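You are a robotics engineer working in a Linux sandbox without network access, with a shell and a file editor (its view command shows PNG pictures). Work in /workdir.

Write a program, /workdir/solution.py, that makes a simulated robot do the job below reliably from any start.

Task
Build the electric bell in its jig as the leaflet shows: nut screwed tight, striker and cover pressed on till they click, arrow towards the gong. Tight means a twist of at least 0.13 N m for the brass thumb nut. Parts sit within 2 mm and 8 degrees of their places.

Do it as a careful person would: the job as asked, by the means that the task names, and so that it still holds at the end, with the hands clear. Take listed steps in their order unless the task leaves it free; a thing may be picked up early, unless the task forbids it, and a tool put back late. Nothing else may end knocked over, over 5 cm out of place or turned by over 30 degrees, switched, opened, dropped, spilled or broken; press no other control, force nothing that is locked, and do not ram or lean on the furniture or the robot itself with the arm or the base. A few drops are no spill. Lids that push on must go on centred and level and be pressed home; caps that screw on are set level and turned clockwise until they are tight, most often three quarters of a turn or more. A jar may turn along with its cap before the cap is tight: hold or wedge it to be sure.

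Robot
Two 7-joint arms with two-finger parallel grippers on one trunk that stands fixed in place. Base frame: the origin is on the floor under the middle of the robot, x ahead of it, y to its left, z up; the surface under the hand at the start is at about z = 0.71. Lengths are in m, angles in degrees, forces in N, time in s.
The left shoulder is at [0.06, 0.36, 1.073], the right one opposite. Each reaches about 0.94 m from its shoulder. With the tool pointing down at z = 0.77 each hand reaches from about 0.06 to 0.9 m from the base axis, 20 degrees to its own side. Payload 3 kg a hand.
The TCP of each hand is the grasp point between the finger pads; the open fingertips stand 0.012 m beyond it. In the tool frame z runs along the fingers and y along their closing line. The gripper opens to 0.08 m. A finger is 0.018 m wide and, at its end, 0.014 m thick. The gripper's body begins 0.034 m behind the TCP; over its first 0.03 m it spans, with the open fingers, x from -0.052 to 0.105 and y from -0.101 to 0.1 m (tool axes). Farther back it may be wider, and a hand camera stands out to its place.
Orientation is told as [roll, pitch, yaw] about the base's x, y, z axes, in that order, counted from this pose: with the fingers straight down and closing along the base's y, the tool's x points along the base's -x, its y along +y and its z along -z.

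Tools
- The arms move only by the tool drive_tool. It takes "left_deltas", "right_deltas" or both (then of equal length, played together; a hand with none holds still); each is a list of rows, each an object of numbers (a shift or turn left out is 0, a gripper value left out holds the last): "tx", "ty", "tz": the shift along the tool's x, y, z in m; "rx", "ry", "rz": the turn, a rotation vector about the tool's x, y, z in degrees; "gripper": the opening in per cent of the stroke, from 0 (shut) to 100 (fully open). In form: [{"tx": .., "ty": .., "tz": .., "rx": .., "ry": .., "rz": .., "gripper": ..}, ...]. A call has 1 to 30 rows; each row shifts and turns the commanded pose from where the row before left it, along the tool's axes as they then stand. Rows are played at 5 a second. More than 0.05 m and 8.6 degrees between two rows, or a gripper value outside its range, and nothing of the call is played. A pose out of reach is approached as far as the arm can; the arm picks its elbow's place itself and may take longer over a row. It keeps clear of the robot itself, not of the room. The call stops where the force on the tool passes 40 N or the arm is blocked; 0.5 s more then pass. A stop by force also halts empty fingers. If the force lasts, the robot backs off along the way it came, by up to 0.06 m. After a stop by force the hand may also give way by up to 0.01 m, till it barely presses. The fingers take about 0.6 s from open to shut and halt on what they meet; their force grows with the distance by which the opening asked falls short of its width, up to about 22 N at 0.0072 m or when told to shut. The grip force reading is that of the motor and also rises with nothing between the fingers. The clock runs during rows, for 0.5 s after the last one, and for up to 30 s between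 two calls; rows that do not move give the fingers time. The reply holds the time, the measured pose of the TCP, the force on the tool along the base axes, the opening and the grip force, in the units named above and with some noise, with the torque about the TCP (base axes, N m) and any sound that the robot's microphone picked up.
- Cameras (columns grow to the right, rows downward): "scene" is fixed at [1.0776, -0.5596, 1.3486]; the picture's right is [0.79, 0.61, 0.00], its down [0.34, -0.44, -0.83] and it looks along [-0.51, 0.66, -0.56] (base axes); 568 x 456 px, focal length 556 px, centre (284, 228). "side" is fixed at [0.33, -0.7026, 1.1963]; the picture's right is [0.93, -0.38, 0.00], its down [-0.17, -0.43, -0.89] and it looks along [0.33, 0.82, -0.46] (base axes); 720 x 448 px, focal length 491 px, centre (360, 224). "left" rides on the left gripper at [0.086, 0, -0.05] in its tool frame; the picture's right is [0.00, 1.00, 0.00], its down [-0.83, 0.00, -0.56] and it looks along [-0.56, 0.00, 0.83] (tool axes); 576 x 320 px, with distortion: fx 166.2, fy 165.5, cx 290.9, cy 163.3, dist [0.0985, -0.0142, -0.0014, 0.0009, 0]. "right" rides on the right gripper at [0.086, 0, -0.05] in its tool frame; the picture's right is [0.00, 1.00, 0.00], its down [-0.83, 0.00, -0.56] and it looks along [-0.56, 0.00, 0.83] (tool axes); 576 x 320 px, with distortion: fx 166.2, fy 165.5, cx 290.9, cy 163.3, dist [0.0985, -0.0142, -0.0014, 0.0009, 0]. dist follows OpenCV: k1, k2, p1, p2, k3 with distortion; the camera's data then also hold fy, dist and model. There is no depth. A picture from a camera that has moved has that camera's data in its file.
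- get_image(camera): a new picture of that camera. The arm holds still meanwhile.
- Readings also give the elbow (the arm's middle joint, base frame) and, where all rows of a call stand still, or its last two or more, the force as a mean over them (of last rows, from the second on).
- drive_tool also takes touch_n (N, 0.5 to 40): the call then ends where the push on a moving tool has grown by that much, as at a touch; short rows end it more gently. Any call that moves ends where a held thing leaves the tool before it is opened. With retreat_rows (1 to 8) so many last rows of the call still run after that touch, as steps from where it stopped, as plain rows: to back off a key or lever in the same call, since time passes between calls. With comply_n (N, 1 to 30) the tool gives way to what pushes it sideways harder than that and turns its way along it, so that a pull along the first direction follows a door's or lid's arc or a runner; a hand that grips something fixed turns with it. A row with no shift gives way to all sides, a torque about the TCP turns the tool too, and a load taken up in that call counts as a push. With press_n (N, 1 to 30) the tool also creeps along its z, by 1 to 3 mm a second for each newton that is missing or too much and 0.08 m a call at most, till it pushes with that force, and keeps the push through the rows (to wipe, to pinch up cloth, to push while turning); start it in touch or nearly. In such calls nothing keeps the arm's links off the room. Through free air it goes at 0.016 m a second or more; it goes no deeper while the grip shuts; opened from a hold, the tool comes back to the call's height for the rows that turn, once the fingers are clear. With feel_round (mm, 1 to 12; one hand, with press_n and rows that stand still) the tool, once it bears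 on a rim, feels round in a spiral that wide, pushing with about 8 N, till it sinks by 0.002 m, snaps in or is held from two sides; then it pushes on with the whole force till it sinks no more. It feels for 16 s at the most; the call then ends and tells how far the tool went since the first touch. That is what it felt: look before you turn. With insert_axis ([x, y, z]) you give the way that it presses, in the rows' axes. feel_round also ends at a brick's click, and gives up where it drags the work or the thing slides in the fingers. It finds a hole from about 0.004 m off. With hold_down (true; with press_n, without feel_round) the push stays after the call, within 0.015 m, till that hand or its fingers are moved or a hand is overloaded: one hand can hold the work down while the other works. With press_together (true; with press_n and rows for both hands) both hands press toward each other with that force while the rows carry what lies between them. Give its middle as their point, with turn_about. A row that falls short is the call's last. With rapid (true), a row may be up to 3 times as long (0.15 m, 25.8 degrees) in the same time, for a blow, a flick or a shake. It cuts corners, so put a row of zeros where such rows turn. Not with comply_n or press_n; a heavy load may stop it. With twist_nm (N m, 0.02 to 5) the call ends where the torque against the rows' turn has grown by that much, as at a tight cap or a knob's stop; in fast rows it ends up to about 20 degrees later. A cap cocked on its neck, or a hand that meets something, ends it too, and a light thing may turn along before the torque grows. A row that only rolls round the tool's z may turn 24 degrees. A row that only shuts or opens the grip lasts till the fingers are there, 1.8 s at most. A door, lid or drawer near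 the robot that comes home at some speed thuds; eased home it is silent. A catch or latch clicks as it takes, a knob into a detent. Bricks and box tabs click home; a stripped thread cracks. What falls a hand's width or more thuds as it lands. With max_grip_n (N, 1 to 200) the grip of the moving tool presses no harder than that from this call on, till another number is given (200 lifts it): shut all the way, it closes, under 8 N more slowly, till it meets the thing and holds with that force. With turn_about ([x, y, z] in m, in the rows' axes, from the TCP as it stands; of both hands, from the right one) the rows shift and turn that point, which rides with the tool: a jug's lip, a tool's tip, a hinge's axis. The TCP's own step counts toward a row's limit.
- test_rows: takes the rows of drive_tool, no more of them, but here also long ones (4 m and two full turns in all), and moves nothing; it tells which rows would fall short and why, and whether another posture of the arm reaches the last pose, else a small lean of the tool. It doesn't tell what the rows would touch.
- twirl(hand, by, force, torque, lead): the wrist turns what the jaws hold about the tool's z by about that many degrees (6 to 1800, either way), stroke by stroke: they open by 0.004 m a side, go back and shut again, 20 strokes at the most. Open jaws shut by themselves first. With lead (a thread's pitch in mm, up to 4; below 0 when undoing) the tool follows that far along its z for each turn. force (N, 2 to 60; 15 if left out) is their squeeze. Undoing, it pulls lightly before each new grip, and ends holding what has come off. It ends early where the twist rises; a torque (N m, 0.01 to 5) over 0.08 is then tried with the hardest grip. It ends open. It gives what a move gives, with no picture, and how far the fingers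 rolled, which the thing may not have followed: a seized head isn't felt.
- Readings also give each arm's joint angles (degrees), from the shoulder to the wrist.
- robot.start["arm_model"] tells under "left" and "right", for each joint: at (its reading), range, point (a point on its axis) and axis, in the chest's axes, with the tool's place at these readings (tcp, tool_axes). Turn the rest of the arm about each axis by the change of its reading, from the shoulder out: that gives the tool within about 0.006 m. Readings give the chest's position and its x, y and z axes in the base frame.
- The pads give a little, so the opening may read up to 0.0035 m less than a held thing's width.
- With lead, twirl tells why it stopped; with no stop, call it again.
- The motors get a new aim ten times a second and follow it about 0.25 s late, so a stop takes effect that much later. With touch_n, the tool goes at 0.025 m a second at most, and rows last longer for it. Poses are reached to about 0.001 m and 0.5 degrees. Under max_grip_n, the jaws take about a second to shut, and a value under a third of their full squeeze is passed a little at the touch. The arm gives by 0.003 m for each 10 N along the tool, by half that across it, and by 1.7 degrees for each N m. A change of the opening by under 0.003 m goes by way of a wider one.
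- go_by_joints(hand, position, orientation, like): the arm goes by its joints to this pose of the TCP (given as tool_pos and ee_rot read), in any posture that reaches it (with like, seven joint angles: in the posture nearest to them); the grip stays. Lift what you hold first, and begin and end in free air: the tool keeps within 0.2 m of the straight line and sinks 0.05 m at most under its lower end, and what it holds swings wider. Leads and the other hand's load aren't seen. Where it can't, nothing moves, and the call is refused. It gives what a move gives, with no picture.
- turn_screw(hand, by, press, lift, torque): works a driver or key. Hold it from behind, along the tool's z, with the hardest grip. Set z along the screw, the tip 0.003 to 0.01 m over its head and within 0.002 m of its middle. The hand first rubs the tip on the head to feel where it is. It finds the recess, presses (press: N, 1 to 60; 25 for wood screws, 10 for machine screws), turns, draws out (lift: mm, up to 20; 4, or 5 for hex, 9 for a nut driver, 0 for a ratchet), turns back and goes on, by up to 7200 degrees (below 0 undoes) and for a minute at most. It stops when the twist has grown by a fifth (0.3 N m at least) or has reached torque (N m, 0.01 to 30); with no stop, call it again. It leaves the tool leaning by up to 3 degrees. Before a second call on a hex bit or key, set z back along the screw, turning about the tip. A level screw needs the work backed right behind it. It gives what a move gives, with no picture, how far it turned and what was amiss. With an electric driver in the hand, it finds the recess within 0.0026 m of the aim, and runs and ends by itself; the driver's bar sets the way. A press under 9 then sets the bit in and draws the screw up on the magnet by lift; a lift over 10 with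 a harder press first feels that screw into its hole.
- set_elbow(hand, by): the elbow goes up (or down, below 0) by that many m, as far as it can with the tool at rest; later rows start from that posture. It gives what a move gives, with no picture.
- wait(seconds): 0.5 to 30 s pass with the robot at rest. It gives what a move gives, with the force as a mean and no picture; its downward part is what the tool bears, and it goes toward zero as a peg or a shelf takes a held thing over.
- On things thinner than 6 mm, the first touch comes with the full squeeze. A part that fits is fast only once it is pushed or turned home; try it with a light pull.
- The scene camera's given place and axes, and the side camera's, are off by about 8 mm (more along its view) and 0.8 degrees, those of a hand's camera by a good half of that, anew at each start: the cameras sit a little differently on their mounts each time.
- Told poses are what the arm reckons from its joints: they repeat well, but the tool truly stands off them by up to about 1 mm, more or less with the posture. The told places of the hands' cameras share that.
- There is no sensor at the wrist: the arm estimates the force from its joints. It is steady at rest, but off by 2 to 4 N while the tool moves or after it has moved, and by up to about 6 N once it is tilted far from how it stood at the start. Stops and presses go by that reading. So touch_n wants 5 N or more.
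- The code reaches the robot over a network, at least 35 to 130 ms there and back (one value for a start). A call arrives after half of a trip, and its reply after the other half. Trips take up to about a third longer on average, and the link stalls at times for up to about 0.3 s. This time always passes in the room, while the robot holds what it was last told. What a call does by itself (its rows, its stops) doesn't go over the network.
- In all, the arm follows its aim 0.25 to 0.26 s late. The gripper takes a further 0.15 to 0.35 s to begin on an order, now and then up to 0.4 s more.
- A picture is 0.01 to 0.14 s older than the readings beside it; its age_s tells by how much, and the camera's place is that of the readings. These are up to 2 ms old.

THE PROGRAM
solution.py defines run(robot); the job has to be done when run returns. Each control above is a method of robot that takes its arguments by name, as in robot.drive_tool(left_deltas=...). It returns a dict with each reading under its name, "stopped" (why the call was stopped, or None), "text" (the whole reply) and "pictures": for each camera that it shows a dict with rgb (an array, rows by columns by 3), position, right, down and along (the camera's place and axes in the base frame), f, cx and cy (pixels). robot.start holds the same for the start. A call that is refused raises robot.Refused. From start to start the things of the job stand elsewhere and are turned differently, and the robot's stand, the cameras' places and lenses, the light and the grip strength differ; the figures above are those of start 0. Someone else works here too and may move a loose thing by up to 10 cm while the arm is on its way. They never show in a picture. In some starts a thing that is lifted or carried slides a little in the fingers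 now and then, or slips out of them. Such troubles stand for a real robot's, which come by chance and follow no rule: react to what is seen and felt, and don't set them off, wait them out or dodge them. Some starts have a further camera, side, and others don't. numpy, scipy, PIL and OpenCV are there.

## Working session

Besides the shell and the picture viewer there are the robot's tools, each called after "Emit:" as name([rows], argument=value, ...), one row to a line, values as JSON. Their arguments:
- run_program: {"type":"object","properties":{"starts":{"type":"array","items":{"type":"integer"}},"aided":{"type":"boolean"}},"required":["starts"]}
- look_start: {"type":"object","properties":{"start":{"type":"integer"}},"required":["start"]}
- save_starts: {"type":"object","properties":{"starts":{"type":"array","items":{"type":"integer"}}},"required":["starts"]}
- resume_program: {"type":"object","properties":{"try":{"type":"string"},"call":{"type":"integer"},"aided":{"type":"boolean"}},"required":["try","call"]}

Start 0 reads:
time: 0.0
left_tool_pos: [0.5837, 0.3843, 1.0592]
left_ee_rot: [0.0, 0.0, 0.0]
left_wrist_force: [0.0, 0.0, 0.0]
left_ft_torque: [0.0, 0.0, 0.0]
left_gripper_width: 0.0801
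left_grip_force: 0.0
left_joint angles: [-2.6, -3.2, -0.1, 124.2, 0.0, 59.1, -2.6]
left_elbow: [0.1248, 0.363, 1.393]
right_tool_pos: [0.6414, -0.1375, 1.0583]
right_ee_rot: [0.0, 0.0, 0.0]
right_wrist_force: [0.0, 0.0, 0.0]
right_ft_torque: [0.0, 0.0, 0.0]
right_gripper_width: 0.0801
right_grip_force: 0.1
right_joint angles: [16.0, 13.5, 5.4, 102.8, -1.4, 63.8, 21.9]
right_elbow: [0.205, -0.3101, 1.3607]
chest position: [0.0, -0.0, 1.073]
chest axes: [[1.0, -0.0002, 0.0], [0.0002, 1.0, 0.0], [0.0, 0.0, 1.0]]
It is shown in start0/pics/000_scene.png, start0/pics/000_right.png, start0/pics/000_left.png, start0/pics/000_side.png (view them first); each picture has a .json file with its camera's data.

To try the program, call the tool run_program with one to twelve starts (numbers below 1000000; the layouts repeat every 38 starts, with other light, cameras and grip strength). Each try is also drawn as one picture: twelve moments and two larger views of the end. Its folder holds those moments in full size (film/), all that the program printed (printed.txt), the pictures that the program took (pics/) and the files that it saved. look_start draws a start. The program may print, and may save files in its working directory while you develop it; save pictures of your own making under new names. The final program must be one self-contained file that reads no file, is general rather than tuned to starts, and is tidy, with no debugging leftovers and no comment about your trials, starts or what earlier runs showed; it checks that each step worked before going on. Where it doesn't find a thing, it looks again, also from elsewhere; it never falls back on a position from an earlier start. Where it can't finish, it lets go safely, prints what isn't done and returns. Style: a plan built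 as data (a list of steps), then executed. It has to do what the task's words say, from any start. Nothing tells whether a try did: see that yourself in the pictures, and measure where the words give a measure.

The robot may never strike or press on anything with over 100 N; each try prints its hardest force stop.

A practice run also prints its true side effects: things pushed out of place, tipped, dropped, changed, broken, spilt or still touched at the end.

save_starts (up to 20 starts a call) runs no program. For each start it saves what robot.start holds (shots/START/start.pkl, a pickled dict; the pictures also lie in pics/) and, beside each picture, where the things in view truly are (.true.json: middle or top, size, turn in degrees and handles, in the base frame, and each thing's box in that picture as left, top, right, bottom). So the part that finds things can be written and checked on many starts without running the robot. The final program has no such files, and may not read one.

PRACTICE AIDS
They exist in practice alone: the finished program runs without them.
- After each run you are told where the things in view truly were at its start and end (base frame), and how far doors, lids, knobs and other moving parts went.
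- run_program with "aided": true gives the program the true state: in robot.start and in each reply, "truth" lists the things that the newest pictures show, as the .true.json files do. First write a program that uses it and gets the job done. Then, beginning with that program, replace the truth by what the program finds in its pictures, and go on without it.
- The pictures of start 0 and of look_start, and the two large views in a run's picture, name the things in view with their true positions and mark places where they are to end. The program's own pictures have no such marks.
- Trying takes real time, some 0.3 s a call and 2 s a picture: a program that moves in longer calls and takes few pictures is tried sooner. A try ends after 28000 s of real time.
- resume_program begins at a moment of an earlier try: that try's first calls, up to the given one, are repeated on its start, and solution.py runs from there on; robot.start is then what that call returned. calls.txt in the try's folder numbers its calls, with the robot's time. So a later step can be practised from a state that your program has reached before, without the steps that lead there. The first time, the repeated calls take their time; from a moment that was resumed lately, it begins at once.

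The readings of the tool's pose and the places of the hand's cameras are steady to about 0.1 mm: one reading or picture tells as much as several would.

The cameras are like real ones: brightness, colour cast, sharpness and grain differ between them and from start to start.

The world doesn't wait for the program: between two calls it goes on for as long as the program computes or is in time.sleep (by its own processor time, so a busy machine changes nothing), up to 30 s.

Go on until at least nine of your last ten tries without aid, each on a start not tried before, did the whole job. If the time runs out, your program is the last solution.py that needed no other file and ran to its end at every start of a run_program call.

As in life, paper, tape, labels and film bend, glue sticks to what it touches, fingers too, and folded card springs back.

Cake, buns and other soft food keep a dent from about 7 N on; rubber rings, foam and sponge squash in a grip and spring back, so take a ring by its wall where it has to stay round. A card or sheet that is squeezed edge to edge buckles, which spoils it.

```bash
cd /workdir; ls -laR . | head -60; for f in start0/pics/*.json; do echo $f; cat $f; echo; done; nproc; free -g; python3 -c "import cv2, scipy, numpy; print(cv2.__version__, scipy.__version__, numpy.__version__)"
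```

```text
.:
total 16
drwxr-xr-x  4 agent agent 4096 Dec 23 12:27 .
drwxr-xr-x 22 root  root  4096 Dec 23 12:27 ..
drwxr-xr-x  2 agent agent 4096 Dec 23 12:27 pics
drwxr-xr-x  3 agent agent 4096 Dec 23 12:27 start0

./pics:
total 8
drwxr-xr-x 2 agent agent 4096 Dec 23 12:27 .
drwxr-xr-x 4 agent agent 4096 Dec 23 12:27 ..

./start0:
total 12
drwxr-xr-x 3 agent agent 4096 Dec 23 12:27 .
drwxr-xr-x 4 agent agent 4096 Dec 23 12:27 ..
drwxr-xr-x 2 agent agent 4096 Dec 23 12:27 pics

./start0/pics:
total 1496
drwxr-xr-x 2 agent agent   4096 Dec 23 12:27 .
drwxr-xr-x 3 agent agent   4096 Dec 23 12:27 ..
-rw-r--r-- 1 agent agent    272 Jan  1  1970 000_left.json
-rw-r--r-- 1 agent agent 278361 Jan  1  1970 000_left.png
-rw-r--r-- 1 agent agent    275 Jan  1  1970 000_right.json
-rw-r--r-- 1 agent agent 276954 Jan  1  1970 000_right.png
-rw-r--r-- 1 agent agent    198 Jan  1  1970 000_scene.json
-rw-r--r-- 1 agent agent 422961 Jan  1  1970 000_scene.png
-rw-r--r-- 1 agent agent    195 Jan  1  1970 000_side.json
-rw-r--r-- 1 agent agent 522371 Jan  1  1970 000_side.png
start0/pics/000_left.json
{"position": [0.4984, 0.3834, 1.11], "right": [-0.0019, 1.0, -0.0006], "down": [0.8274, 0.002, 0.5616], "along": [0.5616, 0.0006, -0.8274], "f": 166.2, "cx": 290.9, "cy": 163.3, "fy": 165.5, "dist": [0.0985, -0.0142, -0.0014, 0.0009, 0], "model": "radial", "age_s": 0.024}
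start0/pics/000_right.json
{"position": [0.5545, -0.1349, 1.1082], "right": [-0.001, 1.0, -0.0005], "down": [0.8273, 0.0011, 0.5617], "along": [0.5617, 0.0001, -0.8273], "f": 166.2, "cx": 290.9, "cy": 163.3, "fy": 165.5, "dist": [0.0985, -0.0142, -0.0014, 0.0009, 0], "model": "radial", "age_s": 0.042}
start0/pics/000_scene.json
{"position": [1.0776, -0.5596, 1.3486], "right": [0.7894, 0.6139, 0.0], "down": [0.3411, -0.4386, -0.8314], "along": [-0.5104, 0.6563, -0.5557], "f": 556.1, "cx": 284.0, "cy": 228.0, "age_s": 0.037}
start0/pics/000_side.json
{"position": [0.33, -0.7026, 1.1963], "right": [0.9267, -0.3759, 0.0], "down": [-0.1725, -0.4252, -0.8885], "along": [0.334, 0.8234, -0.4588], "f": 491.0, "cx": 360.0, "cy": 224.0, "age_s": 0.05}
2
               total        used        free      shared  buff/cache   available
Mem:               3           0           3           0           0           3
Swap:              0           0           0
4.12.0 1.16.1 2.3.5
```

View /workdir/start0/pics/000_scene.png

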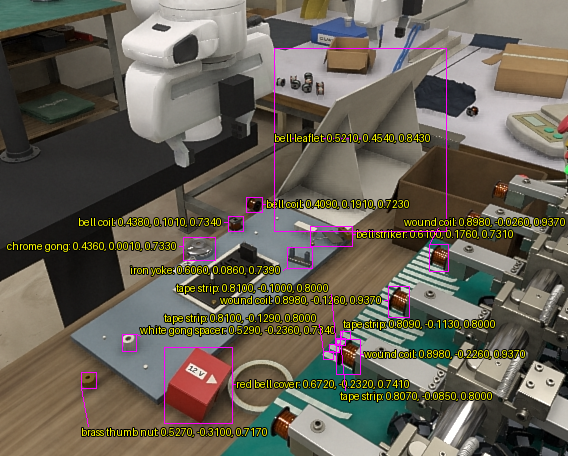

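View /workdir/start0/pics/000_right.png

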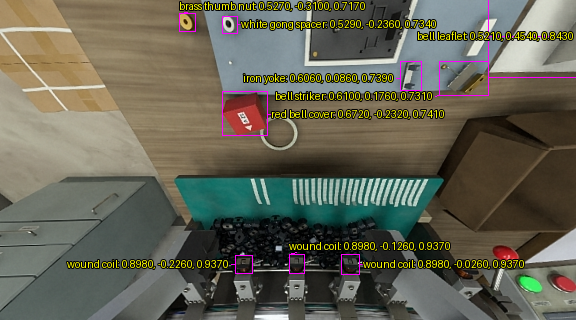

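View /workdir/start0/pics/000_left.png

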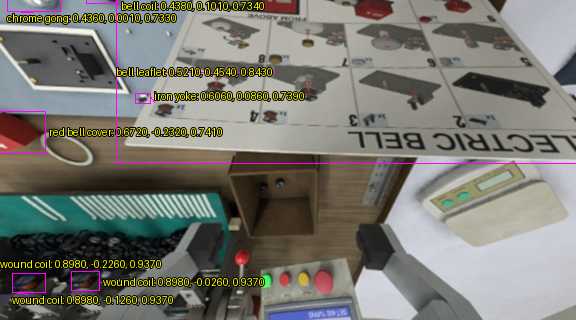

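View /workdir/start0/pics/000_side.png

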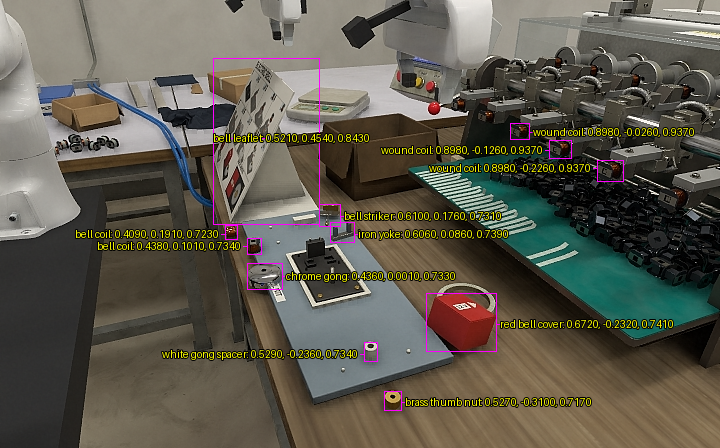

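Emit:
save_starts(starts=[0,1,2,3,4,5,6,7,8,9,10,11,12,13,14,15,16,17,18,19])

```text
shots/0: start.pkl, pics/000_scene.true.json, pics/000_right.true.json, pics/000_left.true.json, pics/000_side.true.json
shots/1: start.pkl, pics/000_scene.true.json, pics/000_right.true.json, pics/000_left.true.json, pics/000_side.true.json
shots/2: start.pkl, pics/000_scene.true.json, pics/000_right.true.json, pics/000_left.true.json, pics/000_side.true.json
shots/3: start.pkl, pics/000_scene.true.json, pics/000_right.true.json, pics/000_left.true.json, pics/000_side.true.json
shots/4: start.pkl, pics/000_scene.true.json, pics/000_right.true.json, pics/000_left.true.json, pics/000_side.true.json
shots/5: start.pkl, pics/000_scene.true.json, pics/000_right.true.json, pics/000_left.true.json, pics/000_side.true.json
shots/6: start.pkl, pics/000_scene.true.json, pics/000_right.true.json, pics/000_left.true.json, pics/000_side.true.json
shots/7: start.pkl, pics/000_scene.true.json, pics/000_right.true.json, pics/000_left.true.json, pics/000_side.true.json
shots/8: start.pkl, pics/000_scene.true.json, pics/000_right.true.json, pics/000_left.true.json, pics/000_side.true.json
shots/9: start.pkl, pics/000_scene.true.json, pics/000_right.true.json, pics/000_left.true.json, pics/000_side.true.json
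shots/10: start.pkl, pics/000_scene.true.json, pics/000_right.true.json, pics/000_left.true.json, pics/000_side.true.json
shots/11: start.pkl, pics/000_scene.true.json, pics/000_right.true.json, pics/000_left.true.json, pics/000_side.true.json
shots/12: start.pkl, pics/000_scene.true.json, pics/000_right.true.json, pics/000_left.true.json, pics/000_side.true.json
shots/13: start.pkl, pics/000_scene.true.json, pics/000_right.true.json, pics/000_left.true.json, pics/000_side.true.json
shots/14: start.pkl, pics/000_scene.true.json, pics/000_right.true.json, pics/000_left.true.json, pics/000_side.true.json
shots/15: start.pkl, pics/000_scene.true.json, pics/000_right.true.json, pics/000_left.true.json, pics/000_side.true.json
shots/16: start.pkl, pics/000_scene.true.json, pics/000_right.true.json, pics/000_left.true.json, pics/000_side.true.json
shots/17: start.pkl, pics/000_scene.true.json, pics/000_right.true.json, pics/000_left.true.json, pics/000_side.true.json
shots/18: start.pkl, pics/000_scene.true.json, pics/000_right.true.json, pics/000_left.true.json, pics/000_side.true.json
shots/19: start.pkl, pics/000_scene.true.json, pics/000_right.true.json, pics/000_left.true.json, pics/000_side.true.json
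```

Emit:
look_start(start=1)

```text
time: 0.0
left_tool_pos: [0.5801, 0.1373, 1.0439]
left_ee_rot: [0.0, 0.0, -0.1]
left_wrist_force: [0.0, 0.0, 0.0]
left_ft_torque: [0.0, 0.0, 0.0]
left_gripper_width: 0.0801
left_grip_force: 0.2
left_joint angles: [18.2, 4.6, 5.1, 117.0, -0.5, 58.4, 23.5]
left_elbow: [0.16, 0.32, 1.3811]
right_tool_pos: [0.4896, -0.439, 1.068]
right_ee_rot: [0.0, 0.0, 0.1]
right_wrist_force: [0.0, 0.0, 0.0]
right_ft_torque: [0.0, 0.0, 0.0]
right_gripper_width: 0.0801
right_grip_force: 0.1
right_joint angles: [-11.7, -18.8, 1.2, 139.3, 0.4, 59.5, -10.9]
right_elbow: [0.037, -0.3532, 1.3992]
chest position: [-0.0, 0.0001, 1.0729]
chest axes: [[1.0, 0.0, 0.0], [0.0, 1.0, 0.0], [0.0, 0.0, 1.0]]
pictures: runs/002_start1/pics/000_scene.png, runs/002_start1/pics/000_right.png, runs/002_start1/pics/000_left.png, runs/002_start1/pics/000_side.png
```

```bash
cd /workdir; ls shots/0 shots/0/pics; cat shots/0/pics/000_scene.true.json; echo; python3 -c "
import pickle
d=pickle.load(open('shots/0/start.pkl','rb'))
for k,v in d.items():
    if k=='pictures':
        for c,p in v.items(): print(c,{kk:(vv if kk!='rgb' else vv.shape) for kk,vv in p.items()})
    else: print(k,repr(v))
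"
```

```text
shots/0:
pics
start.pkl

shots/0/pics:
000_left.json
000_left.png
000_left.true.json
000_right.json
000_right.png
000_right.true.json
000_scene.json
000_scene.png
000_scene.true.json
000_side.json
000_side.png
000_side.true.json
{"time_s": 0.0, "things": [{"name": "iron yoke", "centre": [0.606, 0.086, 0.739], "size": [0.012, 0.046, 0.029], "yaw": -81.0, "tilt": 0, "foot_top_z": [0.725, 0.754], "box": [287, 247, 312, 268]}, {"name": "bell coil", "centre": [0.438, 0.101, 0.734], "size": [0.026, 0.024, 0.019], "yaw": -102.0, "tilt": 0, "foot_top_z": [0.725, 0.744], "box": [228, 216, 243, 231]}, {"name": "bell coil", "centre": [0.409, 0.191, 0.723], "size": [0.026, 0.024, 0.019], "yaw": 89.0, "tilt": 90, "foot_top_z": [0.706, 0.741], "box": [246, 197, 262, 212]}, {"name": "white gong spacer", "centre": [0.529, -0.236, 0.734], "size": [0.018, 0.018, 0.018], "yaw": 45.0, "tilt": 0, "foot_top_z": [0.725, 0.743], "box": [122, 334, 136, 351]}, {"name": "chrome gong", "centre": [0.436, 0.001, 0.733], "size": [0.058, 0.058, 0.017], "yaw": -83.0, "tilt": 0, "foot_top_z": [0.725, 0.742], "box": [183, 237, 215, 260]}, {"name": "brass thumb nut", "centre": [0.527, -0.31, 0.717], "size": [0.02, 0.02, 0.014], "yaw": 106.0, "tilt": 180, "foot_top_z": [0.71, 0.724], "box": [81, 372, 96, 388]}, {"name": "bell striker", "centre": [0.61, 0.176, 0.731], "size": [0.08, 0.042, 0.023], "yaw": -115.0, "tilt": 8, "foot_top_z": [0.714, 0.748], "box": [310, 226, 352, 246]}, {"name": "red bell cover", "centre": [0.672, -0.232, 0.741], "size": [0.058, 0.069, 0.047], "yaw": 14.0, "tilt": 17, "foot_top_z": [0.71, 0.772], "box": [164, 347, 232, 423]}, {"name": "wound coil", "centre": [0.898, -0.126, 0.937], "size": [0.026, 0.024, 0.019], "yaw": -90.0, "tilt": 90, "foot_top_z": [0.925, 0.949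], "box": [388, 286, 409, 317]}, {"name": "bell leaflet", "centre": [0.521, 0.454, 0.843], "size": [0.42, 0.193, 0.265], "yaw": -92.0, "tilt": 0, "foot_top_z": [0.71, 0.975], "box": [274, 48, 446, 231]}, {"name": "wound coil", "centre": [0.898, -0.226, 0.937], "size": [0.026, 0.024, 0.019], "yaw": -90.0, "tilt": 90, "foot_top_z": [0.925, 0.949], "box": [336, 339, 360, 374]}, {"name": "wound coil", "centre": [0.898, -0.026, 0.937], "size": [0.026, 0.024, 0.019], "yaw": -90.0, "tilt": 90, "foot_top_z": [0.925, 0.949], "box": [429, 244, 448, 271]}, {"name": "tape strip", "centre": [0.81, -0.129, 0.8], "size": [0.008, 0.012, 0.0], "yaw": -87.0, "tilt": 0, "foot_top_z": [0.8, 0.8], "box": [323, 351, 333, 359]}, {"name": "tape strip", "centre": [0.809, -0.113, 0.8], "size": [0.008, 0.013, 0.0], "yaw": -87.0, "tilt": 0, "foot_top_z": [0.8, 0.8], "box": [329, 344, 339, 352]}, {"name": "tape strip", "centre": [0.81, -0.1, 0.8], "size": [0.008, 0.013, 0.0], "yaw": -86.0, "tilt": 0, "foot_top_z": [0.8, 0.8], "box": [335, 338, 345, 345]}, {"name": "tape strip", "centre": [0.807, -0.085, 0.8], "size": [0.008, 0.013, 0.0], "yaw": -86.0, "tilt": 0, "foot_top_z": [0.8, 0.8], "box": [340, 331, 350, 339]}]}
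stopped None
text 'time: 0.0\nleft_tool_pos: [0.5837, 0.3843, 1.0592]\nleft_ee_rot: [0.0, 0.0, 0.0]\nleft_wrist_force: [0.0, 0.0, 0.0]\nleft_ft_torque: [0.0, 0.0, 0.0]\nleft_gripper_width: 0.0801\nleft_grip_force: 0.0\nleft_joint angles: [-2.6, -3.2, -0.1, 124.2, 0.0, 59.1, -2.6]\nleft_elbow: [0.1248, 0.363, 1.393]\nright_tool_pos: [0.6414, -0.1375, 1.0583]\nright_ee_rot: [0.0, 0.0, 0.0]\nright_wrist_force: [0.0, 0.0, 0.0]\nright_ft_torque: [0.0, 0.0, 0.0]\nright_gripper_width: 0.0801\nright_grip_force: 0.1\nright_joint angles: [16.0, 13.5, 5.4, 102.8, -1.4, 63.8, 21.9]\nright_elbow: [0.205, -0.3101, 1.3607]\nchest position: [0.0, -0.0, 1.073]\nchest axes: [[1.0, -0.0002, 0.0], [0.0002, 1.0, 0.0], [0.0, 0.0, 1.0]]'
time 0.0
left_tool_pos [0.5837, 0.3843, 1.0592]
left_ee_rot [0.0, 0.0, 0.0]
left_wrist_force [0.0, 0.0, 0.0]
left_ft_torque [0.0, 0.0, 0.0]
left_gripper_width 0.0801
left_grip_force 0.0
left_joint angles [-2.6, -3.2, -0.1, 124.2, 0.0, 59.1, -2.6]
left_elbow [0.1248, 0.363, 1.393]
right_tool_pos [0.6414, -0.1375, 1.0583]
right_ee_rot [0.0, 0.0, 0.0]
right_wrist_force [0.0, 0.0, 0.0]
right_ft_torque [0.0, 0.0, 0.0]
right_gripper_width 0.0801
right_grip_force 0.1
right_joint angles [16.0, 13.5, 5.4, 102.8, -1.4, 63.8, 21.9]
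right_elbow [0.205, -0.3101, 1.3607]
chest position [0.0, -0.0, 1.073]
chest axes [[1.0, -0.0002, 0.0], [0.0002, 1.0, 0.0], [0.0, 0.0, 1.0]]
scene {'position': array([ 1.0776, -0.5596,  1.3486]), 'right': array([0.7894, 0.6139, 0.    ]), 'down': array([ 0.3411, -0.4386, -0.8314]), 'along': array([-0.5104,  0.6563, -0.5557]), 'f': 556.1, 'cx': 284.0, 'cy': 228.0, 'age_s': 0.037, 'rgb': (456, 568, 3)}
right {'position': array([ 0.5545, -0.1349,  1.1082]), 'right': array([-1.e-03,  1.e+00, -5.e-04]), 'down': array([0.8273, 0.0011, 0.5617]), 'along': array([ 5.617e-01,  1.000e-04, -8.273e-01]), 'f': 166.2, 'cx': 290.9, 'cy': 163.3, 'fy': 165.5, 'dist': array([ 0.0985, -0.0142, -0.0014,  0.0009,  0.    ]), 'model': 'radial', 'age_s': 0.042, 'rgb': (320, 576, 3)}
left {'position': array([0.4984, 0.3834, 1.11  ]), 'right': array([-1.9e-03,  1.0e+00, -6.0e-04]), 'down': array([0.8274, 0.002 , 0.5616]), 'along': array([ 5.616e-01,  6.000e-04, -8.274e-01]), 'f': 166.2, 'cx': 290.9, 'cy': 163.3, 'fy': 165.5, 'dist': array([ 0.0985, -0.0142, -0.0014,  0.0009,  0.    ]), 'model': 'radial', 'age_s': 0.024, 'rgb': (320, 576, 3)}
side {'position': array([ 0.33  , -0.7026,  1.1963]), 'right': array([ 0.9267, -0.3759,  0.    ]), 'down': array([-0.1725, -0.4252, -0.8885]), 'along': array([ 0.334 ,  0.8234, -0.4588]), 'f': 491.0, 'cx': 360.0, 'cy': 224.0, 'age_s': 0.05, 'rgb': (448, 720, 3)}
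arm_model {'left': {'at': [-2.59, -3.23, -0.07, 124.19, 0.01, 59.06, -2.64], 'range': [[-164.0, 164.0], [-99.0, 99.0], [-164.0, 164.0], [6.0, 174.0], [-164.0, 164.0], [-33.0, 179.0], [-209.0, 119.0]], 'point': [[0.06, 0.36, 0.0], [0.06, 0.36, 0.0], [0.0422, 0.3592, 0.3155], [0.1245, 0.363, 0.3201], [0.4958, 0.3802, 0.1934], [0.4958, 0.3802, 0.1934], [0.5837, 0.3843, 0.0863]], 'axis': [[0.0, 0.0, -1.0], [-0.0452, 0.999, 0.0], [0.0563, 0.0025, -0.9984], [-0.0464, 0.9989, -0.0001], [-0.8566, -0.0397, 0.5144], [-0.0465, 0.9989, -0.0002], [0.0003, 0.0002, 1.0]], 'slides': [False, False, False, False, False, False, False], 'tcp': [0.5837, 0.3843, -0.0137], 'tool_axes': [[-1.0, -0.0004, 0.0003], [-0.0004, 1.0, -0.0002], [-0.0003, -0.0002, -1.0]]}, 'right': {'at': [16.0, 13.5, 5.39, 102.81, -1.4, 63.76, 21.9], 'range': [[-164.0, 164.0], [-99.0, 99.0], [-164.0, 164.0], [6.0, 174.0], [-164.0, 164.0], [-33.0, 179.0], [-209.0, 119.0]], 'point': [[0.06, -0.36, 0.0], [0.06, -0.36, 0.0], [0.1309, -0.3397, 0.3073], [0.2055, -0.3102, 0.2881], [0.5598, -0.1702, 0.1923], [0.5598, -0.1702, 0.1923], [0.6414, -0.1374, 0.0853]], 'axis': [[0.0, 0.0, 1.0], [-0.2757, 0.9613, 0.0], [0.2243, 0.0643, 0.9724], [-0.3623, 0.9318, 0.0219], [0.8324, 0.3341, -0.4422], [-0.3724, 0.9281, 0.0001], [-0.0001, 0.0001, -1.0]], 'slides': [False, False, False, False, False, False, False], 'tcp': [0.6414, -0.1374, -0.0147], 'tool_axes': [[-1.0, 0.0006, 0.0001], [0.0006, 1.0, 0.0001], [-0.0001, 0.0001, -1.0]]}}
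```

View /workdir/runs/002_start1/pics/000_scene.png

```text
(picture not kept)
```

View /workdir/runs/002_start1/pics/000_side.png

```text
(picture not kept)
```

Emit:
save_starts(starts=[20,21,22,23,24,25,26,27,28,29,30,31,32,33,34,35,36,37,38,39])

```text
shots/20: start.pkl, pics/000_scene.true.json, pics/000_right.true.json, pics/000_left.true.json, pics/000_side.true.json
shots/21: start.pkl, pics/000_scene.true.json, pics/000_right.true.json, pics/000_left.true.json, pics/000_side.true.json
shots/22: start.pkl, pics/000_scene.true.json, pics/000_right.true.json, pics/000_left.true.json, pics/000_side.true.json
shots/23: start.pkl, pics/000_scene.true.json, pics/000_right.true.json, pics/000_left.true.json, pics/000_side.true.json
shots/24: start.pkl, pics/000_scene.true.json, pics/000_right.true.json, pics/000_left.true.json, pics/000_side.true.json
shots/25: start.pkl, pics/000_scene.true.json, pics/000_right.true.json, pics/000_left.true.json, pics/000_side.true.json
shots/26: start.pkl, pics/000_scene.true.json, pics/000_right.true.json, pics/000_left.true.json, pics/000_side.true.json
shots/27: start.pkl, pics/000_scene.true.json, pics/000_right.true.json, pics/000_left.true.json, pics/000_side.true.json
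shots/28: start.pkl, pics/000_scene.true.json, pics/000_right.true.json, pics/000_left.true.json, pics/000_side.true.json
shots/29: start.pkl, pics/000_scene.true.json, pics/000_right.true.json, pics/000_left.true.json, pics/000_side.true.json
shots/30: start.pkl, pics/000_scene.true.json, pics/000_right.true.json, pics/000_left.true.json, pics/000_side.true.json
shots/31: start.pkl, pics/000_scene.true.json, pics/000_right.true.json, pics/000_left.true.json, pics/000_side.true.json
shots/32: start.pkl, pics/000_scene.true.json, pics/000_right.true.json, pics/000_left.true.json, pics/000_side.true.json
shots/33: start.pkl, pics/000_scene.true.json, pics/000_right.true.json, pics/000_left.true.json, pics/000_side.true.json
shots/34: start.pkl, pics/000_scene.true.json, pics/000_right.true.json, pics/000_left.true.json, pics/000_side.true.json
shots/35: start.pkl, pics/000_scene.true.json, pics/000_right.true.json, pics/000_left.true.json, pics/000_side.true.json
shots/36: start.pkl, pics/000_scene.true.json, pics/000_right.true.json, pics/000_left.true.json, pics/000_side.true.json
shots/37: start.pkl, pics/000_scene.true.json, pics/000_right.true.json, pics/000_left.true.json, pics/000_side.true.json
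shots/38: start.pkl, pics/000_scene.true.json, pics/000_right.true.json, pics/000_left.true.json, pics/000_side.true.json
shots/39: start.pkl, pics/000_scene.true.json, pics/000_right.true.json, pics/000_left.true.json, pics/000_side.true.json
```

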